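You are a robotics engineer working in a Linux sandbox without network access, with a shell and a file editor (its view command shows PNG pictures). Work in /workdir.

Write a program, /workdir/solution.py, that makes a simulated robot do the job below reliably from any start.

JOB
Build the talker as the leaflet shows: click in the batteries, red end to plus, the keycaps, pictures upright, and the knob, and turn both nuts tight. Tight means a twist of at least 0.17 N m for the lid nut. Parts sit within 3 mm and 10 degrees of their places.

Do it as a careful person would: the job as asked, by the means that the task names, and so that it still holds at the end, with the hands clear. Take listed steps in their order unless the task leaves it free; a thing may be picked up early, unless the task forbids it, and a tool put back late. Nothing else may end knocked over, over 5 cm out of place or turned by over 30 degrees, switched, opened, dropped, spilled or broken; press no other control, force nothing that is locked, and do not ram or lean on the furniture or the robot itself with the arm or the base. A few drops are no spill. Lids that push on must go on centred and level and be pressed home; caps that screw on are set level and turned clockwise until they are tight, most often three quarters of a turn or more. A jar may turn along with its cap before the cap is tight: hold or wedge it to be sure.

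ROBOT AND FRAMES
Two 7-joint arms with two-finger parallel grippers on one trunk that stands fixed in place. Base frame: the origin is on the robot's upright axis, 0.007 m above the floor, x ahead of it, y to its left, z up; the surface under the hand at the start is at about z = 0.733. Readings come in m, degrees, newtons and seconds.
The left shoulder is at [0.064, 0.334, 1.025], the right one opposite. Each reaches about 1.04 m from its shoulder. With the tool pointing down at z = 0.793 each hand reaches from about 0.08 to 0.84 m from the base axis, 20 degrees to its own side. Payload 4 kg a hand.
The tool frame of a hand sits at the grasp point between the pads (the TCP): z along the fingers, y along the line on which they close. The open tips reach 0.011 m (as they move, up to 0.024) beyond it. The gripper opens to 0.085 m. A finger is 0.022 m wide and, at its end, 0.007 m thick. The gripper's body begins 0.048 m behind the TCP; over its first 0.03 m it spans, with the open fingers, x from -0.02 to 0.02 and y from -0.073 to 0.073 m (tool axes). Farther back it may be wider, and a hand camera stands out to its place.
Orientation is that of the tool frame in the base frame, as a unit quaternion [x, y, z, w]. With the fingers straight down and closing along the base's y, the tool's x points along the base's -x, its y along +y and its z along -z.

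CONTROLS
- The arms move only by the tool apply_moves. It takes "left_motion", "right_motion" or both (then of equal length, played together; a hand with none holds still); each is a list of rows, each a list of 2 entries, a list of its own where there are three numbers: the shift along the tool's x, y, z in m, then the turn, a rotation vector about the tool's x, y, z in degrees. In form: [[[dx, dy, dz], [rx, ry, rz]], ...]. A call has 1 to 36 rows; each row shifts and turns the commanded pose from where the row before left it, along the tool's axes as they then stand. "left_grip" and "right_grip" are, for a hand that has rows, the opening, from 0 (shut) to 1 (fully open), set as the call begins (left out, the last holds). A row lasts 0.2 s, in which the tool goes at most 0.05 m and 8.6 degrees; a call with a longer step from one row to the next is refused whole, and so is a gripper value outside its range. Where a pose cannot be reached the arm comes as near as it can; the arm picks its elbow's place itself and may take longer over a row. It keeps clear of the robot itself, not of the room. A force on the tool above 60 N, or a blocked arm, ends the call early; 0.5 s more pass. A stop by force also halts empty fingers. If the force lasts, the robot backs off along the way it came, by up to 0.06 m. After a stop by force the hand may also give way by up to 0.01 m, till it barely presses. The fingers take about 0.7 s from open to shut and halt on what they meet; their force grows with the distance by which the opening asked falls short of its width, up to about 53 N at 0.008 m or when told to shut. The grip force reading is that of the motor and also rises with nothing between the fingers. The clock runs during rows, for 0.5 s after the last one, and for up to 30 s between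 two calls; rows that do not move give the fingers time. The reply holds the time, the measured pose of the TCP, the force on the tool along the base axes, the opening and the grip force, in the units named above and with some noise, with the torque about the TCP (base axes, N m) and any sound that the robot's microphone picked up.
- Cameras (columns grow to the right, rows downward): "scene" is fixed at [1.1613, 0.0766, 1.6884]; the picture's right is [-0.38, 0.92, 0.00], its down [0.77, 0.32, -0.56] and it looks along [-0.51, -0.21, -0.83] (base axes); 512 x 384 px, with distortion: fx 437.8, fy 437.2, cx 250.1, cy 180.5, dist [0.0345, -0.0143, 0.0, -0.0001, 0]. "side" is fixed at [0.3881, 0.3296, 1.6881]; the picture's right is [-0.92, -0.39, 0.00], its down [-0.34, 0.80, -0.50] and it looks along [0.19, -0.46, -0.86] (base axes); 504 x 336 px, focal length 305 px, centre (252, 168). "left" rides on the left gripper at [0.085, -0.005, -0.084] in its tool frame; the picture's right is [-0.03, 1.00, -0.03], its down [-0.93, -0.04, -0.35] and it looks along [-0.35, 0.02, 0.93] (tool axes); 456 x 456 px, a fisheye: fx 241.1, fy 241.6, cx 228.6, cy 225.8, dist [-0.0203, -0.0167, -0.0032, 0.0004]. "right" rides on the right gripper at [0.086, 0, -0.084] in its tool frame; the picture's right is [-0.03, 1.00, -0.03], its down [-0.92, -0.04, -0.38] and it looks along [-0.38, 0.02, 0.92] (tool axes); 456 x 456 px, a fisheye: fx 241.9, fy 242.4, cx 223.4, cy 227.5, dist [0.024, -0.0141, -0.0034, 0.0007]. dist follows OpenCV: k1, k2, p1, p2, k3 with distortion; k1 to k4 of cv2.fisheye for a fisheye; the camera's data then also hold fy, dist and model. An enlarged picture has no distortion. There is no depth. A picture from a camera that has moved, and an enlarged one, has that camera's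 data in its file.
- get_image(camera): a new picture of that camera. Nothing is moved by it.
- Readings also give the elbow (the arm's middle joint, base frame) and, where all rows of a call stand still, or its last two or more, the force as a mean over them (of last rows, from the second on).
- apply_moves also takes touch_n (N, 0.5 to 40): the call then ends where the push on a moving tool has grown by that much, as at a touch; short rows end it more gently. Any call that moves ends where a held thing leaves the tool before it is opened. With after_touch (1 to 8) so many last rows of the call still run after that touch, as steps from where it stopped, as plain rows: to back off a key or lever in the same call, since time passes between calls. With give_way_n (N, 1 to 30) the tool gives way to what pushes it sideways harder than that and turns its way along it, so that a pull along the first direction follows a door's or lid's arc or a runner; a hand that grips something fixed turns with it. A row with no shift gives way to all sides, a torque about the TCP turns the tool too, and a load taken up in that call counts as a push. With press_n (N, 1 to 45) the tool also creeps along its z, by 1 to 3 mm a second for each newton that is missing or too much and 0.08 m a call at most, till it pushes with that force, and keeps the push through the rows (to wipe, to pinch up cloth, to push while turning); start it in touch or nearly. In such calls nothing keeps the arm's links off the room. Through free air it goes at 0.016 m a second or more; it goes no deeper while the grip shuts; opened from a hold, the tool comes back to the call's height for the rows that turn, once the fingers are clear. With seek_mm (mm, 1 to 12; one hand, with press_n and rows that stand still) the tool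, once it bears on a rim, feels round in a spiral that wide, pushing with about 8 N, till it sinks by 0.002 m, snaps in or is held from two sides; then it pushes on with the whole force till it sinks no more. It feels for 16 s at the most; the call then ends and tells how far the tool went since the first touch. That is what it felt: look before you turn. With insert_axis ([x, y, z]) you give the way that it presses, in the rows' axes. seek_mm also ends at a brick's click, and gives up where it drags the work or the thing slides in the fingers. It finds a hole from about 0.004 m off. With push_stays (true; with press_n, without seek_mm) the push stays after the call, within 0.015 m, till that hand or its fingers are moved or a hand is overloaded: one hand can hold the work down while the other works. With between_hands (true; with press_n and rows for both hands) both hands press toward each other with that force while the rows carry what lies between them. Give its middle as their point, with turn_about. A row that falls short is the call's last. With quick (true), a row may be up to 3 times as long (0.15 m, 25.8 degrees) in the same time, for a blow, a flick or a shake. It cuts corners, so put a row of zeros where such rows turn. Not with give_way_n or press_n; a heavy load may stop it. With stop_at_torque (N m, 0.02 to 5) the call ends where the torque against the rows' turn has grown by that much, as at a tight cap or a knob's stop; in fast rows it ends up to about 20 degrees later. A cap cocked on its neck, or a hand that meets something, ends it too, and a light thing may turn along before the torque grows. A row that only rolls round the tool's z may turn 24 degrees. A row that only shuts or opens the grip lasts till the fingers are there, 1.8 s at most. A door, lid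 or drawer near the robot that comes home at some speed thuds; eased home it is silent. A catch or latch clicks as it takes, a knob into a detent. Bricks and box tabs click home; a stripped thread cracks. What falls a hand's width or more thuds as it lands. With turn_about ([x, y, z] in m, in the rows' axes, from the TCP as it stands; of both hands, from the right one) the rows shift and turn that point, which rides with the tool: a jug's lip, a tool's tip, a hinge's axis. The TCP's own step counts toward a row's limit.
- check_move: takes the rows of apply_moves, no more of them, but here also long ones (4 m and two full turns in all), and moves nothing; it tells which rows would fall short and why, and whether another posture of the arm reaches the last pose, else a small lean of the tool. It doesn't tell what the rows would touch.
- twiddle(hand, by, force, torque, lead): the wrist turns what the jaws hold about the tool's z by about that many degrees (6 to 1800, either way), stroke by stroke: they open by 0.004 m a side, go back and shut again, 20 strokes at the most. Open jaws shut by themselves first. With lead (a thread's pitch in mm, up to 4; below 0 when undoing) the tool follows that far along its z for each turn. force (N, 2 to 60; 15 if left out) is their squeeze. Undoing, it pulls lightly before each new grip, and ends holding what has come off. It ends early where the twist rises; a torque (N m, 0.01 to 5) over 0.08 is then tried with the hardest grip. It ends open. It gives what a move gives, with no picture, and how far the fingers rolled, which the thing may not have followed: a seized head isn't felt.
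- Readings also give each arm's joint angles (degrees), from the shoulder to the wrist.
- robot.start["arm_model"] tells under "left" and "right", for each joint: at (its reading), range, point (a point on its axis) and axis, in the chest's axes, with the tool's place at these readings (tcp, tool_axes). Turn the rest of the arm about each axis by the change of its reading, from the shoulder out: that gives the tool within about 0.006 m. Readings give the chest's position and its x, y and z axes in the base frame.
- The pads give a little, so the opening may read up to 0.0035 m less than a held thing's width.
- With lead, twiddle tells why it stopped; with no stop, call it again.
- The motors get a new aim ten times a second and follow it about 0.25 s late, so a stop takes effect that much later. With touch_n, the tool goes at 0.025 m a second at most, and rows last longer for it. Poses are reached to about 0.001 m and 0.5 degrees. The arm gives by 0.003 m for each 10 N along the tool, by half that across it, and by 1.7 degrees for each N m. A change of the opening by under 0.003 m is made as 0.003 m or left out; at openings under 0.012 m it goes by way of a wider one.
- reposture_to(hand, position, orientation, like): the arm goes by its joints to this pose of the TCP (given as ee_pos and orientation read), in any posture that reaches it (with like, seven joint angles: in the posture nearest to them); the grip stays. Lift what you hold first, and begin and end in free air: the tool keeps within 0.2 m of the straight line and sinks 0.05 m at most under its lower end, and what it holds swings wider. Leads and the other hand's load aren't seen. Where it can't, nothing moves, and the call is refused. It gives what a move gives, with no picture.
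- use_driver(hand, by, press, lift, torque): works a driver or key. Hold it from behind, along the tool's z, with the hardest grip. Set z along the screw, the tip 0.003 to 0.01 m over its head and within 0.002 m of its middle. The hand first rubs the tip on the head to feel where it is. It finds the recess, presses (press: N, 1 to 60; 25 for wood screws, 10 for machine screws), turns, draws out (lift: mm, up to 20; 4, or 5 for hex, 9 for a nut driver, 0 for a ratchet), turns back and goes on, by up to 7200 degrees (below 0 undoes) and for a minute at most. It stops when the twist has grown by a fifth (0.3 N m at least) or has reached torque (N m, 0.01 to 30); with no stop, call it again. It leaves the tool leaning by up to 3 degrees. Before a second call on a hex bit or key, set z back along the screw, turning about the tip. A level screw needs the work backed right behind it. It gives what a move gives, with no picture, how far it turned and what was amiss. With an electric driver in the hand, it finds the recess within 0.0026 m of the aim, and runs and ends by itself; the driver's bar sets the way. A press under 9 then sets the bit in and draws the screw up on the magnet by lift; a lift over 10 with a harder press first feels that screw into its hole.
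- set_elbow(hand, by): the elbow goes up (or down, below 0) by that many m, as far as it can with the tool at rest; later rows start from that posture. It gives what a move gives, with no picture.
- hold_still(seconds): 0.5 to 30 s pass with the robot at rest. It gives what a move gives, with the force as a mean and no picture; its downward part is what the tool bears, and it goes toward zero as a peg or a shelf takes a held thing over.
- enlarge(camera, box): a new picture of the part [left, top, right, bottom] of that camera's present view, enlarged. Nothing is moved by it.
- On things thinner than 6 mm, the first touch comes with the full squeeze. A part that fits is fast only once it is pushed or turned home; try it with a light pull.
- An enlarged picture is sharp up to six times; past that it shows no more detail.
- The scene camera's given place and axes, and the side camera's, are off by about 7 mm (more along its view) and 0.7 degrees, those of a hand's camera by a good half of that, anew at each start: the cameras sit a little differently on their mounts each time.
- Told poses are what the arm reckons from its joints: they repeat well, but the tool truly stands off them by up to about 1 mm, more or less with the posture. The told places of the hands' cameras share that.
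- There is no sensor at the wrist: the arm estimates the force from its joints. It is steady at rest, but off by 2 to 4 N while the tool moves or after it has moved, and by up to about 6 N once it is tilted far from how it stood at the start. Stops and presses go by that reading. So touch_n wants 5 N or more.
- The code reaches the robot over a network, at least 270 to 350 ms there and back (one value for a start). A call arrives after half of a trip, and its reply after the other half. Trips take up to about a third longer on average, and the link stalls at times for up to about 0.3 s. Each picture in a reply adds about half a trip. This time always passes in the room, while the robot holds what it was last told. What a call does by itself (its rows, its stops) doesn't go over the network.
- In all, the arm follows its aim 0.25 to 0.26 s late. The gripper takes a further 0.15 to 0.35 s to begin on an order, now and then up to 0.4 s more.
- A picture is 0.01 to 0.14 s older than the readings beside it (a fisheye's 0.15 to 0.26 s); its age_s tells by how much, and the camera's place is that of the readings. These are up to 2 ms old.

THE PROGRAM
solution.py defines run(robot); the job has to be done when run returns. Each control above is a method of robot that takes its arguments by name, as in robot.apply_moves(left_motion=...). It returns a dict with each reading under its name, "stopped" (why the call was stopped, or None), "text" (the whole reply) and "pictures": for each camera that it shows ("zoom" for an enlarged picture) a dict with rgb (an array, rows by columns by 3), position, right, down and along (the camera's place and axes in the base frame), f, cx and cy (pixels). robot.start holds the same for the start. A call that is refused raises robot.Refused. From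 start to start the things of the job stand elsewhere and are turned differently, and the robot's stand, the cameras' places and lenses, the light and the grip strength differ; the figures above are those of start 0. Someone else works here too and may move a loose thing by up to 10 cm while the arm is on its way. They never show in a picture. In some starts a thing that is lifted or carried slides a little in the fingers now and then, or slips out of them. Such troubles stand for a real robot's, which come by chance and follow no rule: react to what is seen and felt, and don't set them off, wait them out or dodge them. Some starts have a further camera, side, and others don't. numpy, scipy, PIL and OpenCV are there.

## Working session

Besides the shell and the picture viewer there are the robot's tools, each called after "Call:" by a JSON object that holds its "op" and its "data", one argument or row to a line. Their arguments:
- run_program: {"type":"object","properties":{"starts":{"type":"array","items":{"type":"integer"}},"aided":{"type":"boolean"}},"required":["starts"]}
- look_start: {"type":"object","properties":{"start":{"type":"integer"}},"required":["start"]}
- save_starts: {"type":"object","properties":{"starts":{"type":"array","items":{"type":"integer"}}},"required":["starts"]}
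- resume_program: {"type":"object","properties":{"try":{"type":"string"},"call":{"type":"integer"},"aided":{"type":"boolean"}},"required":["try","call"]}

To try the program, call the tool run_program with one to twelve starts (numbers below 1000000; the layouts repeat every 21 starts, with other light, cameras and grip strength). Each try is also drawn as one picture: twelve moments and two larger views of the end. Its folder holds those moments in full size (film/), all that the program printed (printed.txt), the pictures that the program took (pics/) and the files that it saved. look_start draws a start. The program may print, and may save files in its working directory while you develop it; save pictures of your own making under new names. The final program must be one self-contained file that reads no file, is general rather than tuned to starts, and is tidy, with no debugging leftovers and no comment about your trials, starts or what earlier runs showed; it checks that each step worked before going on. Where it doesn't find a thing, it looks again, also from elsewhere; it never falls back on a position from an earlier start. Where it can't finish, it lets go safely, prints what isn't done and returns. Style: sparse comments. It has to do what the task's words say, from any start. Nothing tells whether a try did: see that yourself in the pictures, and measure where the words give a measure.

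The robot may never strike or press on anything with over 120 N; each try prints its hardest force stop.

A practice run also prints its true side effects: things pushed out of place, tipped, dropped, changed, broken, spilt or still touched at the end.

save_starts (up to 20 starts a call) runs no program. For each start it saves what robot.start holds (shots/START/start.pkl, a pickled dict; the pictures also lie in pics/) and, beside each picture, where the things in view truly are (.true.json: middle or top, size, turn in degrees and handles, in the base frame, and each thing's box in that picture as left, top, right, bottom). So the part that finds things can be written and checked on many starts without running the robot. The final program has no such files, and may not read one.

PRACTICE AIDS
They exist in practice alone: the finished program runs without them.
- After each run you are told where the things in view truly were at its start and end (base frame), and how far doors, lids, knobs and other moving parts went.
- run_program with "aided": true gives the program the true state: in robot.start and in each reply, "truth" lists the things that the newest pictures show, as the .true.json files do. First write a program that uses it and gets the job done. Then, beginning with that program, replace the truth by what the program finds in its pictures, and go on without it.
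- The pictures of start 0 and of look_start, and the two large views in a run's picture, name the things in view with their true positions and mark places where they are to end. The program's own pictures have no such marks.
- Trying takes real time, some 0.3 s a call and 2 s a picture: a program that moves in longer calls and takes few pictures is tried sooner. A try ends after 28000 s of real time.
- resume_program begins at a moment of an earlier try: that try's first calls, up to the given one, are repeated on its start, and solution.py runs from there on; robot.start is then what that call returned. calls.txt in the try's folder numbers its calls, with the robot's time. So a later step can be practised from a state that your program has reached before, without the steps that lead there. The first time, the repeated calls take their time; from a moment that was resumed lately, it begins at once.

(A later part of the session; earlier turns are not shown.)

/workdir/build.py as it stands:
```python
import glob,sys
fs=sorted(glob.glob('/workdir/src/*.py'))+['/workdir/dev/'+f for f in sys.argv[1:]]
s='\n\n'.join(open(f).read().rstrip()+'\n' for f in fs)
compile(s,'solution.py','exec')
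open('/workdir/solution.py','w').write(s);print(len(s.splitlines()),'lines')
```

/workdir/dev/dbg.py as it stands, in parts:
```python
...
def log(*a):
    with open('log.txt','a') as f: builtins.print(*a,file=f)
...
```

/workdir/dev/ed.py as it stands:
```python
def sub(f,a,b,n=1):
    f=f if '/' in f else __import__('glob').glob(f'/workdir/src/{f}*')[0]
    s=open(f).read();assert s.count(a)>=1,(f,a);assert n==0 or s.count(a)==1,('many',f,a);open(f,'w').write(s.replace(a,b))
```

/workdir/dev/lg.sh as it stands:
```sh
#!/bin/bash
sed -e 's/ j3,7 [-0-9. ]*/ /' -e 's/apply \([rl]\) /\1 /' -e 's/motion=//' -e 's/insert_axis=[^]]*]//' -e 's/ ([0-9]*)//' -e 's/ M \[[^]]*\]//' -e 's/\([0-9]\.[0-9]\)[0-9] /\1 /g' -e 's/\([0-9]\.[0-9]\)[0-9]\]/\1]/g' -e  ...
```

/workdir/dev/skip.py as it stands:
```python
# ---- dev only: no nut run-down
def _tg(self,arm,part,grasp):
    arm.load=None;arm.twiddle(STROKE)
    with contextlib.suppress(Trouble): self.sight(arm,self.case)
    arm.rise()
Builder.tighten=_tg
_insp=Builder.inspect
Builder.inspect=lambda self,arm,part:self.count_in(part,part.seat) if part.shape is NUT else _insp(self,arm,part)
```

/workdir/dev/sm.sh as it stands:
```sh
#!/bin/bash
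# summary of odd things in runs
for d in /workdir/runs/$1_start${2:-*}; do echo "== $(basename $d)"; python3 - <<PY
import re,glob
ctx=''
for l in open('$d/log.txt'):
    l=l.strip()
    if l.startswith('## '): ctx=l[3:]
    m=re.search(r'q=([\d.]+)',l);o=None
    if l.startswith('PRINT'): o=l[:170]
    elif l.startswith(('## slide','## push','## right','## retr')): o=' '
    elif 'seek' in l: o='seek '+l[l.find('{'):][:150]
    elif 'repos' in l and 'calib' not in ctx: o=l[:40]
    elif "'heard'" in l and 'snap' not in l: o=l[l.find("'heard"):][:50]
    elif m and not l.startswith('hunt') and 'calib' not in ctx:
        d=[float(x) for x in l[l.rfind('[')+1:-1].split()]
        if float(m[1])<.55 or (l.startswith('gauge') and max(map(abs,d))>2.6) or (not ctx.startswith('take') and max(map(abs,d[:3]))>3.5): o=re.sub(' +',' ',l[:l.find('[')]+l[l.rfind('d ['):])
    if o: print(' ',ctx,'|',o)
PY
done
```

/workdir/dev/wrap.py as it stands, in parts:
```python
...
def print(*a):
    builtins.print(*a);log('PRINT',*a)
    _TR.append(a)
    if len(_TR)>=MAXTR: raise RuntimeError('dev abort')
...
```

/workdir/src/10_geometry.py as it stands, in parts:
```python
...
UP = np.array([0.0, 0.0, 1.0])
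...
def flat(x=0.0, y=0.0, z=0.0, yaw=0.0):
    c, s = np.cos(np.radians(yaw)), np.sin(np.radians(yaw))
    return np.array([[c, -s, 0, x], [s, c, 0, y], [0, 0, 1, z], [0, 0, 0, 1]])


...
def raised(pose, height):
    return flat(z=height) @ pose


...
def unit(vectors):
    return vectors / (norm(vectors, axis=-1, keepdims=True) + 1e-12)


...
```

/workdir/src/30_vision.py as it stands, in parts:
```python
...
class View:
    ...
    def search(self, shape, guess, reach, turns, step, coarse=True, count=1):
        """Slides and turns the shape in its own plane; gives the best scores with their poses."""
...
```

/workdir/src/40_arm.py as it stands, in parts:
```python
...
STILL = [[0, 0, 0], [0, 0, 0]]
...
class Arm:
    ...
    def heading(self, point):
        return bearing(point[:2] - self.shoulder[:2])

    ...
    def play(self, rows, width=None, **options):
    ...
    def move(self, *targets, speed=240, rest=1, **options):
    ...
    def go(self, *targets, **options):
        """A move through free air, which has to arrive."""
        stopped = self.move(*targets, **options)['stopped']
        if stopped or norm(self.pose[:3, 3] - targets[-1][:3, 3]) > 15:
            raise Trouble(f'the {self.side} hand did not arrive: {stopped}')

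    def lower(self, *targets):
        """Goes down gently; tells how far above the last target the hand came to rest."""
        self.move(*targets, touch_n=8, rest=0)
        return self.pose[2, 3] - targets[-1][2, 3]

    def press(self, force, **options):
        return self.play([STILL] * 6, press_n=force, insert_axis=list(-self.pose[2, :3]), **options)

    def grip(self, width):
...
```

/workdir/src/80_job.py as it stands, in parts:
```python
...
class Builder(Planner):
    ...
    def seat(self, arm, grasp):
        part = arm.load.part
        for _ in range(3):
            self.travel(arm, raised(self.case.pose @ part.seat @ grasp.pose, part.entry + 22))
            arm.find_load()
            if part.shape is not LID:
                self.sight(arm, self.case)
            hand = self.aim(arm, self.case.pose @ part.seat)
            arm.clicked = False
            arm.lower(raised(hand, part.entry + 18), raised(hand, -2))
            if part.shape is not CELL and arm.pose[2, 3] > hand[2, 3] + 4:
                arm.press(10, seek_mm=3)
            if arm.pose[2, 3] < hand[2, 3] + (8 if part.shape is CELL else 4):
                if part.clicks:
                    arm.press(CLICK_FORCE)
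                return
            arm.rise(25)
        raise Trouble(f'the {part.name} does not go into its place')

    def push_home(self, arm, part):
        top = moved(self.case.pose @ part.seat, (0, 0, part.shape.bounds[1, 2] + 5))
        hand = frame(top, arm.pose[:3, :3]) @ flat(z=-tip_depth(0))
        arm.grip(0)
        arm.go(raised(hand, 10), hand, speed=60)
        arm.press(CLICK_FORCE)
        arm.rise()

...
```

View /workdir/runs/030_start2/film.png

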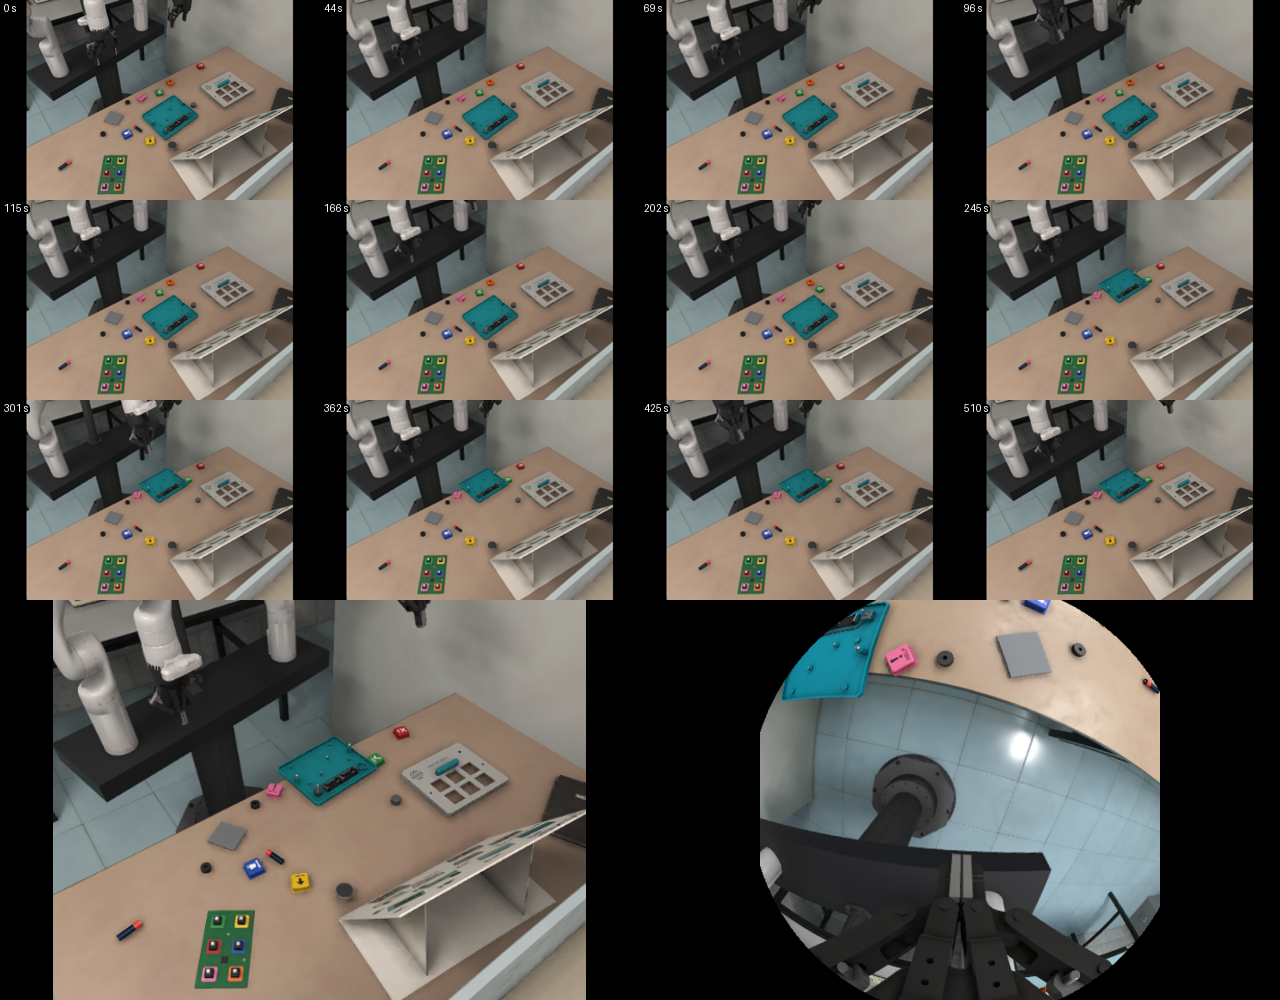

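```bash
cd /workdir/dev; python3 - <<'EOF'
from ed import sub
sub('80','arm.move(place @ arm.held,','arm.move(place @ inv(arm.held),')
EOF
cat > pr.py <<'EOF'
import re,glob,sys,numpy as np
for f in sorted(sum([glob.glob(f'/workdir/runs/{n}_*/log.txt') for n in sys.argv[1:]],[])):
    prev=None;o=[]
    for l in open(f):
        m=re.search(r'apply (\w).*\[([-\d.]+) ([-\d.]+) ([-\d.]+) yaw ([-\d.]+) tilt ([\d.]+)\] F (\[.*?\])',l)
        if not m: continue
        p=np.array([float(m[2]),float(m[3])]);F=np.array(eval(m[7]))
        if 'press_n=42' in l:
            u=p-(60,-330 if m[1]=='r' else 330);r=np.linalg.norm(u);u/=r;t=np.array([-u[1],u[0]]);d=p-prev
            o.append(f"{m[1]}{r:.0f}/t{float(m[6]):.0f}:{F[:2]@u:.0f},{F[:2]@t:.0f},{F[2]:.0f}({d@u:.0f},{d@t:.0f}){'*' if 'snap' in l else ''}")
        prev=p
    print(f.split('/')[-2],' '.join(o))
EOF
python3 pr.py 026 027 030; dev/lg.sh 027 13 | cut -c1-130 | sed -n '/seat right.*call 130/,/inspect/p;/seat right spin90 tilt0 w36 call 182/,/advance/p;/call 396/,$p' | grep -v "^##"; dev/lg.sh 030 1 | cut -c1-130 | sed -n '/seat.*call 320/,/PRINT/p'
```

```text
026_start0 r695/t0:-21,-1,38(0,1)* r669/t0:-21,-0,38(0,-0)* r655/t1:-19,-1,41(1,-0) r626/t0:-18,-0,41(0,0)* r596/t9:-17,-4,42(0,-0)* r615/t0:-17,0,41(1,0)* r582/t0:-19,-1,42(0,0) l776/t15:-16,-1,36(0,0)*
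027_start13 r692/t0:-16,-1,39(1,1)* r668/t15:-16,-0,41(0,0)* r654/t0:-15,1,40(0,1) r653/t1:-14,-3,39(1,-0)* r624/t0:-14,-1,38(1,0)* r597/t16:-9,1,38(2,-1)* r612/t1:-12,-3,38(2,-1)* r582/t0:-12,-1,40(1,-1)* r554/t0:-13,-1,41(1,-0)* r649/t1:-10,-0,36(3,1) r647/t1:-14,-2,40(0,0)*
030_start1 r702/t16:-20,-1,40(0,-0)* r650/t0:-17,-1,40(1,-0)* r743/t15:-16,-0,37(1,0)* r693/t0:-17,-2,41(1,-0) r641/t0:-14,-4,42(1,-0) l692/t9:-17,2,40(0,0)* l651/t0:-16,0,40(1,0) r656/t0:-13,-2,41(0,0)* l649/t1:-19,0,40(-0,0)*
030_start2 
030_start20 r762/t17:-2,-2,30(9,0)* r718/t10:-18,-2,38(4,-1)* r738/t9:-10,-1,36(5,1)* r694/t0:-13,-2,40(2,-0)* r647/t16:-14,-3,40(3,1)*
030_start4 r690/t0:-15,0,36(-0,1)*bash: dev/lg.sh: No such file or directory
bash: dev/lg.sh: No such file or directory
```

```bash
cd /workdir; dev/lg.sh 027 13 | cut -c1-120 | sed -n '/seat right.*call 1[23].$/,/inspect/p;/seat right spin90 tilt0 w36 call 182/,/advance/p;/call 396/,$p' | grep -v -E "^##|grip=| r 2 "; dev/lg.sh 030 1 | cut -c1-120 | sed -n '/seat.*call 320/,/PRINT/p' | grep -v -E "^##|grip=| l 2 "; dev/lg.sh 030 20 | cut -c1-120 | sed -n '/take right battery/,/advance/p' | head -20| grep -v -E "^##| r 2 "
```

```text
130 296.3 r 14 [698.6 -198.9 823.0 y-22.9 t0.2] F [0.9 0.8 2.0] w 35.9 21.3 
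 fit32 more q=0.8 [697.8 -199.0 796.8 y-112.2 t0.7] d [ 0.5 -0.3 -0.4 -0.3 -0.7 0.4]
 gauge q=0.8 [696.3 -198.2 795.1 y-112.5 t1.6] d [ 0.3 -1.9 -2.1 -1.6 -0.3 0.1]
 fit33 other q=0.7 [682.4 -251.7 741.0 y-112.6 t0.0] d [-0.0 0.0 -0.3 0. -0. 0.0]
133 301.1 r touch_n=8 2 [700.8 -200.8 796.4 y-23.3 t0.2] F [1.8 2.2 2.3] w 35.9 20.8 {'stopped': "stopped in row 2 (righ
134 303.2 r press_n=42 6 [701.1 -199.9 794.8 y-23.4 t0.3] F [-14.6 -2.0 39.6] w 35.9 20.8 
139 311.7 r 4 [698.8 -200.1 809.8 y-23.4 t0.2] F [0.4 -1.6 2.0] w 0.0 15.8 
140 313.8 r press_n=42 6 [700.3 -200.1 805.1 y-23.4 t0.5] F [-12.7 -5.3 38.6] w 0.0 11.1 {'heard': 'snap'} 
183 393.6 r 16 [654.2 -181.0 821.6 y-23.0 t0.3] F [2.0 -2.0 1.8] w 35.9 20.8 
 fit47 yes q=0.8 [655.4 -182.0 794.3 y-112.8 t0.8] d [ 0.4 0.3 -0.2 0.3 -0.3 0.2]
 gauge q=0.8 [655.3 -181.9 794.3 y-112.8 t0.8] d [ 0.4 0.3 -0.3 0.2 -0.3 0.3 ]
 fit48 other q=0.7 [682.7 -251.9 740.9 y-112.6 t0.0] d [-0.4 0.3 -0.4 -0. 0. -0.0]
186 398.2 r touch_n=8 2 [653.6 -179.8 797.0 y-23.6 t0.3] F [-1.6 -0.4 0.2] w 35.9 20.9 {'stopped': "stopped in row 2 (ri
187 405.8 r press_n=10 seek_mm=3 6 [651.0 -178.7 793.8 y-24.4 t1.4] F [0.4 -1.3 1.5] w 35.9 20.7 {'stopped': 'stopped in
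188 407.8 r press_n=42 6 [652.8 -179.0 789.9 y-24.8 t1.4] F [-11.1 -5.8 37.8] w 35.9 20.4 {'heard': 'snap'} 
 fit49 other q=0.7 [682.8 -251.4 741.2 y-112.7 t0.0] d [-0.4 -0.1 -0.1 0. 0. -0.0]
 fit50 yes q=0.8 [653.8 -180.1 765.2 y-114.9 t0.0] d [-0.1 0.3 0. 0. -0. -1.8]
397 1107.0 r 12 [706.2 -346.0 838.3 y7.6 t0.1] F [1.2 -1.2 -0.1] w 26.0 20.8 
 fit77 KNOB q=0.6 [704.4 -346.2 808.6 y-142.7 t0.6] d [ 0.9 -0.4 -1.1 -0.6 -0.1 -0.3 ]
 gauge q=0.6 [704.2 -346.3 808.3 y-142.5 t0.6] d [ 1.2 -0.5 -1.4 -0.0 0.2 -0.1]
 fit78 other q=0.7 [683.4 -251.6 741.7 y-112.5 t0.0] d [ 0.6 0.5 0.3 -0. 0. -0.0]
400 1111.9 r touch_n=8 2 [707.6 -347.6 811.2 y7.6 t0.1] F [0.9 -0.4 2.0] w 26.0 20.8 {'stopped': "stopped in row 2 (righ
401 1116.6 r press_n=10 seek_mm=3 6 [706.5 -348.1 804.8 y7.6 t0.5] F [2.0 0.8 0.5] w 26.0 21.0 {'stopped': 'stopped in r
402 1118.8 r press_n=42 6 [709.1 -347.6 797.8 y7.6 t0.9] F [-9.8 0.2 35.7] w 26.0 20.7 
407 1127.1 r 4 [705.8 -347.9 819.7 y7.6 t0.8] F [1.2 -0.7 0.8] w 0.0 17.3 
408 1129.2 r press_n=42 6 [706.3 -347.6 815.7 y7.6 t0.8] F [-14.5 -1.7 39.6] w 0.0 11.0 {'heard': 'snap'} 
 fit79 other q=0.7 [683.6 -252.2 741.9 y-112.4 t0.0] d [ 0.4 0.3 0.5 -0. 0. 0.1]
 fit80 KNOB q=0.6 [705.5 -348.1 774.9 y-112.5 t0.0] d [ 0.3 -1.1 0. 0. 0. -0.1]
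PRINT The talker is built.
414 1139.3 r 14 [340.0 -269.8 961.7 y0.3 t0.2] F [1.4 1.2 2.5] w 85.3 0.1 
415 1140.8 l 3 [340.9 270.1 960.3 y-0.1 t0.3] F [-0.6 1.1 0.4] w 0.0 16.0 
321 682.0 l 17 [615.9 -7.8 844.9 y-29.9 t0.0] F [-0.2 0.4 -1.1] w 25.9 66.7 
 fit85 KNOB q=0.6 [617.6 -7.7 815.7 y-31.2 t0.1] d [ 0.6 1.7 0.0 0.1 0.0 -1.2]
 gauge q=0.6 [617.2 -7.6 815.2 y-31.0 t0.6] d [ 0.2 1.7 -0.4 0.1 -0.4 -1.0]
 fit86 other q=0.8 [655.8 83.2 748.1 y-149.9 t0.0] d [-0.5 -1.0 0.4 -0. 0. 0.2]
324 686.8 l touch_n=8 2 [615.7 -7.2 818.2 y-29.8 t0.1] F [-1.9 1.3 1.2] w 25.9 66.4 {'stopped': "stopped in row 2 (left 
325 691.0 l press_n=10 seek_mm=3 6 [614.6 -7.7 812.2 y-29.8 t0.2] F [-1.4 0.1 -0.4] w 25.9 66.3 {'stopped': 'stopped in 
326 693.0 l press_n=42 6 [614.3 -7.5 810.7 y-29.8 t0.5] F [-16.3 10.0 40.4] w 25.9 66.8 {'heard': 'snap'} 
 fit87 other q=0.8 [655.9 82.9 748.1 y-149.8 t0.0] d [ 0.0 0.2 0.5 -0. 0. 0.1]
 fit88 KNOB q=0.6 [615.4 -7.5 781.1 y-151.1 t0.0] d [ 0.4 -0.1 -0. 0. 0. -1.2]
PRINT The talker is built.
84 177.1 l 11 [340.2 269.9 959.5 y-0.2 t0.3] F [0.5 -1.0 -0.7] w 0.0 29.0 
85 181.6 r 18 grip=0.307 [665.0 -183.0 805.6 y-124.9 t15.1] F [-0.9 -1.6 -1.2] w 25.9 0.1 
 fit9 CELL q=0.8 [662.6 -185.7 737.7 y55.4 t0.0] d [ 0.2 -0.0 -0.8 0. 0. 0.3]
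87 184.9 r touch_n=8 2 [664.6 -182.8 760.7 y-124.4 t14.9] F [0.3 -1.3 -2.6] w 25.9 0.0 
88 186.3 r 1 grip=0.0 [664.6 -182.8 760.8 y-124.4 t14.9] F [0.3 -1.2 -2.4] w 13.9 36.0 
89 187.3 r 1 [664.6 -182.6 780.5 y-124.4 t15.0] F [-1.1 -2.8 -3.3] w 13.9 36.2 
90 191.6 r 17 [784.0 -121.4 806.6 y-10.7 t15.0] F [-2.5 -3.5 1.3] w 13.9 35.8 
 fit10 CELL q=0.6 [787.9 -122.1 783.7 y169.8 t0.0] d [-0.4 0. -0.6 0.0 -0.0 0.6]
 gauge q=0.6 [787.9 -122.0 783.6 y169.8 t0.0] d [-0.3 -0.0 -0.7 0.0 -0.1 0.6]
 fit11 CASE q=0.8 [771.1 -61.4 730.5 y169.3 t0.0] d [ 0.2 1.7 -0.9 0. -0. 0.0]
93 196.2 r touch_n=8 2 [783.6 -122.3 775.2 y-11.2 t15.2] F [-2.7 -5.0 7.5] w 13.9 35.6 
94 198.2 r press_n=42 6 [792.3 -119.4 768.2 y-11.3 t16.9] F [-1.4 -2.1 30.1] w 13.9 36.5 {'heard': 'snap'} 
95 200.5 r 1 grip=0.222 [791.4 -119.6 768.7 y-11.3 t16.8] F [-1.4 -2.0 2.1] w 18.5 0.1 
98 205.3 r 1 grip=1.0 [792.1 -120.0 813.9 y-11.3 t16.8] F [-1.6 -4.2 2.1] w 85.2 0.1 
 fit12 other q=0.8 [779.1 -58.2 730.6 y169.5 t0.0] d [-7.2 -4.6 -0.8 0. -0. 0.2]
```

```bash
cd /workdir/dev; python3 - <<'EOF'
from ed import sub
sub('40','''    def press(self, force, **options):
        return self.play([STILL] * 6, press_n=force, insert_axis=list(-self.pose[2, :3]), **options)
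''','''    def press(self, force):
        """The arm yields outward as it pushes down, so the push is aimed a little inward."""
        way = unit(-UP - 0.25 * flat(yaw=self.heading(self.pose[:3, 3]))[:3, 0])
        self.play([STILL] * 6, press_n=force, insert_axis=list(way @ self.pose[:3, :3]))

    def seek(self):
        self.play([STILL] * 6, press_n=10, seek_mm=3, insert_axis=list(-self.pose[2, :3]))
''')
sub('80','arm.press(10, seek_mm=3)','arm.seek()')
sub('80','part.shape.bounds[1, 2] + 5))','part.shape.bounds[1, 2]))')
sub('80','arm.go(raised(hand, 10), hand, speed=60)','arm.lower(raised(hand, 15), hand)')
EOF
cd ..; python3 build.py dbg.py wrap.py skip.py
```

```text
1540 lines
```

Call:
{"op": "run_program", "data": {
  "starts": [2,4,20,3,5,6,7,8],
  "aided": true
}}

```text
start 2: the program ran to its end; ended at 699 s after 341 calls; force stops 0; side effects: none; picture: runs/031_start2/film.png
truly, at the start (base frame, m): 
truly, at the end (base frame, m): 
The talker is built.

start 4: the program ran to its end; ended at 674 s after 313 calls; force stops 0; side effects: none; picture: runs/031_start4/film.png
truly, at the start (base frame, m): talker case middle [0.722, -0.085, 0.767], turned -84.0 degrees; speaker middle [0.57, 0.204, 0.756], turned 50.0 degrees; switch board middle [0.877, -0.355, 0.755], turned 61.0 degrees; talker lid middle [0.765, 0.241, 0.765], turned -106.0 degrees; battery middle [0.562, -0.031, 0.753], turned -90.0 degrees; battery middle [0.856, -0.213, 0.753], turned 120.0 degrees; more keycap middle [0.707, -0.26, 0.754], turned -177.0 degrees; drink keycap middle [0.773, -0.233, 0.754], turned 155.0 degrees; eat keycap middle [0.801, 0.433, 0.754], turned 25.0 degrees; yes keycap middle [0.703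, -0.346, 0.754], turned -38.0 degrees; no keycap middle [0.588, -0.37, 0.754], turned -16.0 degrees; help keycap middle [0.742, -0.439, 0.754], turned 107.0 degrees; lid nut middle [0.596, 0.111, 0.752], turned -8.0 degrees; lid nut middle [0.727, -0.54, 0.752], turned -105.0 degrees; volume knob middle [0.554, 0.292, 0.754], turned -71.0 degrees; battery rest middle [0.605, -0.273, 0.75], turned -80.0 degrees
truly, at the end (base frame, m): talker case middle [0.666, -0.087, 0.767], turned -85.0 degrees; speaker middle [0.717, -0.004, 0.762], turned 8.0 degrees; switch board middle [0.636, -0.089, 0.767], turned -86.0 degrees; talker lid middle [0.665, -0.087, 0.778], turned -86.0 degrees; battery middle [0.726, -0.112, 0.763], turned -85.0 degrees; battery middle [0.721, -0.056, 0.763], turned -86.0 degrees; more keycap middle [0.657, -0.034, 0.778], turned -86.0 degrees; drink keycap middle [0.661, -0.088, 0.778], turned -86.0 degrees; eat keycap middle [0.665, -0.141, 0.778], turned -86.0 degrees; yes keycap middle [0.607, -0.038, 0.778], turned -85.0 degrees; no keycap middle [0.611, -0.091, 0.778], turned -85.0 degrees; help keycap middle [0.615, -0.145, 0.778], turned -86.0 degrees; lid nut middle [0.646, 0.005, 0.789], turned -110.0 degrees; lid nut middle [0.661, -0.182, 0.789], turned 151.0 degrees; volume knob middle [0.73, -0.163, 0.788], turned -147.0 degrees; battery rest middle [0.605, -0.273, 0.75], turned -80.0 degrees
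The talker is built.

start 20: the program ran to its end; ended at 723 s after 361 calls; force stops 0; side effects: none; picture: runs/031_start20/film.png
truly, at the start (base frame, m): talker case middle [0.771, -0.061, 0.753], turned 169.0 degrees; speaker middle [0.621, -0.017, 0.742], turned 86.0 degrees; switch board middle [0.806, -0.411, 0.741], turned 4.0 degrees; talker lid middle [0.768, 0.265, 0.751], turned -97.0 degrees; battery middle [0.662, -0.185, 0.739], turned 55.0 degrees; battery middle [0.645, -0.532, 0.739], turned -22.0 degrees; more keycap middle [0.729, -0.21, 0.74], turned -29.0 degrees; drink keycap middle [0.628, -0.358, 0.74], turned -38.0 degrees; eat keycap middle [0.601, 0.175, 0.74], turned -139.0 degrees; yes keycap middle [0.56, -0.288, 0.74], turned -142.0 degrees; no keycap middle [0.569, -0.036, 0.74], turned -156.0 degrees; help keycap middle [0.563, -0.125, 0.74], turned 37.0 degrees; lid nut middle [0.665, -0.261, 0.738], turned -79.0 degrees; lid nut middle [0.575, 0.114, 0.738], turned -159.0 degrees; volume knob middle [0.643, 0.372, 0.74], turned -129.0 degrees; battery rest middle [0.599, -0.209, 0.736], turned -88.0 degrees
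truly, at the end (base frame, m): talker case middle [0.652, 0.149, 0.753], turned 169.0 degrees; speaker middle [0.718, 0.077, 0.748], turned 62.0 degrees; switch board middle [0.658, 0.179, 0.753], turned 169.0 degrees; talker lid middle [0.651, 0.149, 0.764], turned 169.0 degrees; battery middle [0.667, 0.087, 0.749], turned 169.0 degrees; battery middle [0.612, 0.098, 0.749], turned 168.0 degrees; more keycap middle [0.706, 0.143, 0.764], turned 168.0 degrees; drink keycap middle [0.653, 0.154, 0.764], turned 169.0 degrees; eat keycap middle [0.6, 0.165, 0.764], turned 168.0 degrees; yes keycap middle [0.716, 0.192, 0.764], turned 169.0 degrees; no keycap middle [0.663, 0.203, 0.764], turned 168.0 degrees; help keycap middle [0.61, 0.214, 0.764], turned 169.0 degrees; lid nut middle [0.562, 0.179, 0.774], turned -46.0 degrees; lid nut middle [0.746, 0.142, 0.774], turned 173.0 degrees; volume knob middle [0.562, 0.107, 0.774], turned -131.0 degrees; battery rest middle [0.599, -0.209, 0.736], turned -88.0 degrees
The talker is built.

start 3: the program ran to its end; ended at 696 s after 331 calls; force stops 0; side effects: none; picture: runs/031_start3/film.png
truly, at the start (base frame, m): 
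truly, at the end (base frame, m): 
The talker is built.

start 5: the program ran to its end; ended at 616 s after 291 calls; force stops 0; side effects: none; picture: runs/031_start5/film.png
truly, at the start (base frame, m): talker case middle [0.706, 0.018, 0.758], turned -80.0 degrees; speaker middle [0.601, -0.303, 0.747], turned 125.0 degrees; switch board middle [0.811, -0.37, 0.746], turned -47.0 degrees; talker lid middle [0.768, 0.263, 0.755], turned 19.0 degrees; battery middle [0.491, -0.064, 0.743], turned -100.0 degrees; battery middle [0.784, -0.166, 0.743], turned 35.0 degrees; more keycap middle [0.514, -0.353, 0.744], turned 147.0 degrees; drink keycap middle [0.583, 0.378, 0.744], turned 155.0 degrees; eat keycap middle [0.517, -0.43, 0.744], turned 8.0 degrees; yes keycap middle [0.544, -0.022, 0.744], turned -109.0 degrees; no keycap middle [0.631, 0.525, 0.744], turned 58.0 degrees; help keycap middle [0.554, 0.188, 0.744], turned -29.0 degrees; lid nut middle [0.637, -0.2, 0.742], turned 97.0 degrees; lid nut middle [0.571, 0.079, 0.742], turned -82.0 degrees; volume knob middle [0.5, -0.269, 0.745], turned -75.0 degrees; battery rest middle [0.558, -0.169, 0.74], turned -105.0 degrees
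truly, at the end (base frame, m): talker case middle [0.678, -0.012, 0.758], turned -93.0 degrees; speaker middle [0.74, 0.064, 0.753], turned -137.0 degrees; switch board middle [0.648, -0.01, 0.758], turned -93.0 degrees; talker lid middle [0.678, -0.011, 0.769], turned -93.0 degrees; battery middle [0.738, 0.012, 0.753], turned -94.0 degrees; battery middle [0.735, -0.044, 0.753], turned -93.0 degrees; more keycap middle [0.676, 0.043, 0.769], turned -92.0 degrees; drink keycap middle [0.673, -0.011, 0.769], turned -93.0 degrees; eat keycap middle [0.67, -0.065, 0.768], turned -93.0 degrees; yes keycap middle [0.626, 0.045, 0.768], turned -92.0 degrees; no keycap middle [0.623, -0.009, 0.768], turned -93.0 degrees; help keycap middle [0.62, -0.063, 0.768], turned -93.0 degrees; lid nut middle [0.662, -0.105, 0.779], turned -50.0 degrees; lid nut middle [0.671, 0.082, 0.779], turned 163.0 degrees; volume knob middle [0.732, -0.095, 0.779], turned -62.0 degrees; battery rest middle [0.558, -0.169, 0.74], turned -105.0 degrees
The talker is built.

start 6: the program ran to its end; ended at 615 s after 428 calls; force stops 0; side effects: none; picture: runs/031_start6/film.png
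truly, at the start (base frame, m): talker case middle [0.679, -0.132, 0.76], turned -93.0 degrees; speaker middle [0.848, -0.114, 0.749], turned -20.0 degrees; switch board middle [0.635, -0.443, 0.748], turned -90.0 degrees; talker lid middle [0.814, 0.109, 0.757], turned 155.0 degrees; battery middle [0.451, -0.374, 0.745], turned 172.0 degrees; battery middle [0.537, -0.025, 0.745], turned 10.0 degrees; more keycap middle [0.783, -0.305, 0.746], turned -2.0 degrees; drink keycap middle [0.503, -0.574, 0.746], turned 138.0 degrees; eat keycap middle [0.582, 0.068, 0.746], turned -148.0 degrees; yes keycap middle [0.712, 0.343, 0.746], turned -50.0 degrees; no keycap middle [0.639, -0.576, 0.746], turned 142.0 degrees; help keycap middle [0.597, 0.242, 0.746], turned 76.0 degrees; lid nut middle [0.777, -0.422, 0.744], turned 25.0 degrees; lid nut middle [0.455, -0.297, 0.744], turned -155.0 degrees; volume knob middle [0.515, -0.385, 0.747], turned 175.0 degrees; battery rest middle [0.529, -0.261, 0.742], turned -60.0 degrees
truly, at the end (base frame, m): talker case middle [0.678, -0.133, 0.76], turned -93.0 degrees; speaker middle [0.741, -0.057, 0.755], turned 31.0 degrees; switch board middle [0.646, -0.13, 0.764], turned -96.0 degrees; talker lid middle [0.814, 0.109, 0.757], turned 155.0 degrees; battery middle [0.734, -0.165, 0.755], turned -94.0 degrees; battery middle [0.738, -0.109, 0.755], turned -94.0 degrees; more keycap middle [0.676, -0.079, 0.775], turned -96.0 degrees; drink keycap middle [0.67, -0.133, 0.776], turned -96.0 degrees; eat keycap middle [0.582, 0.068, 0.746], turned -148.0 degrees; yes keycap middle [0.712, 0.343, 0.746], turned -50.0 degrees; no keycap middle [0.639, -0.576, 0.746], turned 142.0 degrees; help keycap middle [0.597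, 0.242, 0.746], turned 76.0 degrees; lid nut middle [0.777, -0.422, 0.744], turned 25.0 degrees; lid nut middle [0.455, -0.297, 0.744], turned -155.0 degrees; volume knob middle [0.515, -0.385, 0.747], turned 175.0 degrees; battery rest middle [0.529, -0.261, 0.742], turned -60.0 degrees
Trying again: the drink keycap is not where it was expected
Trying again: not to be seen: drink keycap
Trying again: not to be seen: drink keycap
Trying again: not to be seen: drink keycap
dev abort

start 7: the program ran to its end; ended at 904 s after 462 calls; force stops 0; side effects: none; picture: runs/031_start7/film.png
truly, at the start (base frame, m): 
truly, at the end (base frame, m): 
Trying again: the battery does not go into its place
The talker is built.

start 8: the program ran to its end; ended at 634 s after 296 calls; force stops 0; side effects: none; picture: runs/031_start8/film.png
truly, at the start (base frame, m): talker case middle [0.731, -0.014, 0.754], turned -101.0 degrees; speaker middle [0.53, 0.362, 0.743], turned -46.0 degrees; switch board middle [0.928, -0.314, 0.742], turned 20.0 degrees; talker lid middle [0.741, 0.238, 0.752], turned -21.0 degrees; battery middle [0.666, -0.299, 0.74], turned -96.0 degrees; battery middle [0.537, -0.004, 0.74], turned -63.0 degrees; more keycap middle [0.593, 0.11, 0.741], turned 85.0 degrees; drink keycap middle [0.585, 0.433, 0.741], turned -168.0 degrees; eat keycap middle [0.735, -0.349, 0.741], turned -33.0 degrees; yes keycap middle [0.592, -0.473, 0.741], turned 3.0 degrees; no keycap middle [0.683, -0.172, 0.741], turned 98.0 degrees; help keycap middle [0.725, -0.257, 0.741], turned 133.0 degrees; lid nut middle [0.531, 0.204, 0.739], turned -23.0 degrees; lid nut middle [0.6, -0.34, 0.739],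 turned -9.0 degrees; volume knob middle [0.582, -0.409, 0.741], turned -69.0 degrees; battery rest middle [0.577, -0.239, 0.736], turned -40.0 degrees
truly, at the end (base frame, m): talker case middle [0.687, -0.017, 0.754], turned -114.0 degrees; speaker middle [0.772, 0.032, 0.749], turned 163.0 degrees; switch board middle [0.66, -0.005, 0.754], turned -114.0 degrees; talker lid middle [0.688, -0.017, 0.765], turned -114.0 degrees; battery middle [0.751, -0.015, 0.75], turned -113.0 degrees; battery middle [0.729, -0.067, 0.75], turned -114.0 degrees; more keycap middle [0.705, 0.034, 0.765], turned -114.0 degrees; drink keycap middle [0.683, -0.015, 0.765], turned -114.0 degrees; eat keycap middle [0.661, -0.064, 0.765], turned -114.0 degrees; yes keycap middle [0.659, 0.055, 0.765], turned -114.0 degrees; no keycap middle [0.637, 0.005, 0.765], turned -113.0 degrees; help keycap middle [0.615, -0.044, 0.765], turned -114.0 degrees; lid nut middle [0.714, 0.074, 0.775], turned -138.0 degrees; lid nut middle [0.638, -0.098, 0.775], turned 21.0 degrees; volume knob middle [0.708, -0.113, 0.775], turned -53.0 degrees; battery rest middle [0.577, -0.239, 0.736], turned -40.0 degrees
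The talker is built.
```

```bash
cd /workdir; dev/sm.sh 031 | cut -c1-150; python3 dev/pr.py 031 | cut -c1-260
```

```text
== 031_start2
  slide_case battery call 83 |  
  seat right spin90 tilt8 w36 call 167 | gauge q=0.85 d [ 1.02 -1.59 -5.48 -2.05 -1.45 0.57]
  seat right spin90 tilt8 w36 call 167 | seek {'stopped': 'stopped in row 6 (right hand): it sank and bears again, or is held from two sides; the comm
  seat right spin180 tilt0 w36 call 184 | seek {'the right tool went since the first touch': [0.0008, -0.0011, 0.0]}
  inspect right knob call 336 | PRINT The talker is built.
== 031_start20
  slide_case more keycap call 154 |  
  seat right spin0 tilt-15 w36 call 195 | seek {'stopped': 'stopped in row 6 (right hand): it sank and bears again, or is held from two sides; the com
  seat left spin90 tilt0 w36 call 245 | seek {'stopped': 'stopped in row 6 (left hand): it sank and bears again, or is held from two sides; the comman
  seat left spin270 tilt0 w36 call 262 | seek {'stopped': 'stopped in row 6 (left hand): it sank and bears again, or is held from two sides; the comma
  slide_case nut call 289 |  
  inspect left knob call 356 | PRINT The talker is built.
== 031_start3
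  set_down right  spin0 tilt43 w14.1 call 89 | gauge q=0.76 d [-0.04 1.05 3.71 -0.01 1.83 -1.22]
  set_down right  spin60 tilt50 w38 call 133 | gauge q=0.97 d [ 0.18 -0.16 2.77 0.29 -0.57 8.21]
  take right speaker spin120 tilt22 w38 call 138 | 140 294.9 (464) repos r [340.20 -270.30 
  seat right spin150 tilt22 w38 call 145 | gauge q=0.88 d [-0.27 0.09 0.04 -0.12 0.23 -4.83]
  seat right spin90 tilt0 w36 call 225 | seek {'stopped': 'stopped in row 6 (right hand): it sank and bears again, or is held from two sides; the comm
  inspect right yes keycap call 234 | fit51 other q=0.85 d [-3.54 -3.53 -0.22 -0. 0. 0.31]
  inspect right knob call 326 | PRINT The talker is built.
== 031_start4
  slide_case battery call 53 |  
  seat left spin0 tilt15 w36 call 192 | seek {'stopped': 'stopped in row 6 (left hand): it sank and bears again, or is held from two sides; the comman
  seat left spin0 tilt0 w24 call 274 | gauge q=0.82 d [ 1.68 2.67 -0.59 -0.24 -0.04 0.16]
  seat right spin90 tilt22 w25.5 call 299 | seek {'stopped': 'stopped in row 6 (right hand): it sank and bears again, or is held from two sides; the c
  inspect right knob call 308 | PRINT The talker is built.
== 031_start5
  slide_case battery call 69 |  
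  seat right spin0 tilt0 w36 call 171 | seek {'the right tool went since the first touch': [0.0006, -0.001, 0.0]}
  seat right spin0 tilt0 w24 call 265 | gauge q=0.82 d [-0. -0.02 -2.31 0.02 0.07 -2.61]
  seat right spin120 tilt8 w25.5 call 277 | seek {'stopped': 'stopped in row 6 (right hand): it sank and bears again, or is held from two sides; the c
  inspect right knob call 286 | PRINT The talker is built.
== 031_start6
  inspect right drink keycap call 153 | fit40 drink q=0.43 d [ 4.52 -2.6 0. -0. 0. -1.84]
  inspect right drink keycap call 153 | PRINT Trying again: the drink keycap is not where it was expected
  survey call 158 | 174 355.1 (512) repos r [340.00 -269.80 
  survey call 158 | PRINT Trying again: not to be seen: drink keycap
  survey call 248 | PRINT Trying again: not to be seen: drink keycap
  survey call 338 | PRINT Trying again: not to be seen: drink keycap
== 031_start7
  slide_case battery call 83 |  
  take right battery spin270 tilt0 w49.7 call 101 | 103 210.1 (410) repos l [340.10 270.30 9
  seat left spin0 tilt15 w14.1 call 135 | gauge q=0.72 d [ 2.15 1.04 5.26 0.01 -2.09 -0.35]
  seat left spin0 tilt15 w14.1 call 135 | fit23 CELL q=0.47 d [-0.4 -0.53 -2.76 -0.02 2.61 1.22]
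  seat left spin0 tilt15 w14.1 call 135 | gauge q=0.76 d [-0.28 -0.43 -1.53 -0.08 6.66 0.84]
  seat left spin0 tilt15 w14.1 call 135 | fit24 other q=0.87 d [-2.57 5.62 0.56 -0. 0. 1. ]
  seat left spin0 tilt15 w14.1 call 135 | fit25 CELL q=0.75 d [-0.77 -0.6 -3.94 -0.02 3.18 0.24]
  seat left spin0 tilt15 w14.1 call 135 | gauge q=0.83 d [-1.16 -0.65 -4.31 -0.03 6.05 0.02]
  seat left spin0 tilt15 w14.1 call 135 | PRINT Trying again: the battery does not go into its place
  set_down left  spin0 tilt15 w14.1 call 153 | gauge q=0.83 d [ 0.31 1.04 4.4 -0.08 1.23 -0.58]
  seat left spin0 tilt0 w36 call 291 | seek {'the left tool went since the first touch': [0.0001, -0.0029, -0.0001]}
  seat left spin90 tilt8 w36 call 320 | seek {'stopped': 'stopped in row 6 (left hand): it sank and bears again, or is held from two sides; the comman
  seat left spin0 tilt0 w24 call 418 | gauge q=0.78 d [ 0.56 -0.07 -0.55 -0.4 0.06 9.06]
  push_home left knob call 452 |  
  inspect left knob call 457 | PRINT The talker is built.
== 031_start8
  slide_case battery call 53 |  
  take right board spin90 tilt15 w15.6 call 120 | 122 278.2 (455) repos r [339.60 -270.40 
  seat right spin270 tilt-8 w36 call 191 | seek {'stopped': 'stopped in row 6 (right hand): it sank and bears again, or is held from two sides; the co
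  seat right spin270 tilt0 w36 call 224 | seek {'stopped': 'stopped in row 6 (right hand): it sank and bears again, or is held from two sides; the com
  seat right spin120 tilt0 w25.5 call 282 | seek {'stopped': 'stopped in row 6 (right hand): it sank and bears again, or is held from two sides; the c
  inspect right knob call 291 | PRINT The talker is built.
031_start2 r706/t9:-2,-2,33(-1,0)* r686/t2:-3,-2,34(-1,0)* r661/t9:-4,-2,40(-0,0) r640/t1:1,3,42(-0,0)* r619/t1:-2,-2,39(-0,0)* r616/t1:-4,-3,38(-2,-1) l737/t16:1,-2,28(-1,-0)* r571/t1:-3,-3,42(-1,-0)* r664/t24:-7,-2,39(-1,-0)*
031_start20 r753/t17:-5,-2,29(-1,-1)* r706/t10:-8,-3,39(-1,-0)* l758/t16:-1,-0,29(-1,-1)* r744/t17:-7,-2,37(-0,0) l675/t1:-2,0,38(-1,-0)* l731/t16:-2,2,36(-0,0)* l686/t1:-4,0,40(-0,0) l643/t1:-6,-1,41(0,0) l549/t2:-4,1,40(-0,-0)*
031_start3 l736/t16:-7,5,38(-1,-0) r732/t9:-10,-2,38(-1,0)* l666/t9:-5,1,35(-1,-1)* r691/t1:-0,-1,37(-0,0)* l715/t9:-4,4,34(-1,-0)* r677/t1:-5,3,39(-0,1)* l642/t7:-3,4,39(-1,-0)* r620/t1:-2,-0,41(-1,0)* r708/t23:-4,1,36(-1,0)*
031_start4 r714/t16:-4,-0,32(-1,0)* r700/t9:-2,-1,33(-1,0)* r664/t2:-3,-0,36(-2,-0)* r647/t9:-4,-0,41(-1,-0)* l764/t17:-6,2,32(-0,0) r619/t2:-3,-1,38(0,0)* r600/t1:-5,-1,39(-1,0)* r586/t1:-6,-0,40(-1,-0)* r686/t25:-6,1,33(0,0)*
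031_start5 l749/t16:-7,-2,39(-1,-0) r738/t16:-4,-1,38(-1,0)* r723/t8:2,0,32(-1,-0)* l706/t8:1,1,40(-0,-0) r670/t1:4,2,41(-0,-0)* l634/t0:-1,1,37(-0,-0) l658/t0:-3,0,40(-0,-0) l686/t1:-0,-0,40(-0,0)* r710/t10:-8,-1,38(-1,0)*
031_start6 r712/t16:-3,1,37(-1,-0) r694/t9:-2,1,34(-1,0)* r666/t7:-0,-1,39(-0,-0) r643/t1:-3,1,37(-1,0)
031_start7 l705/t16:-1,1,29(-1,-0)* l701/t8:1,2,32(-1,0)* l661/t1:-3,3,38(0,0)* l646/t1:-2,-1,37(0,0)* l637/t1:-3,5,41(0,-0)* l612/t9:-5,-1,40(-0,-0) l600/t14:-5,2,42(-1,0)* l582/t17:-6,-1,42(0,-0)* l689/t9:-2,-2,34(-1,-0) l685/t11:-8,2,39(-2,-1)
031_start8 r762/t16:-3,1,31(-1,0)* r722/t10:-6,0,31(-1,0)* l713/t1:2,1,36(-0,0)* l712/t0:4,-1,32(-2,-0)* r661/t1:-4,0,39(-0,-0)* r713/t8:-1,0,37(-0,0) r670/t8:0,-1,39(-1,0)* r626/t0:-4,-0,42(0,-0) r684/t2:-7,0,39(-1,0)*
```

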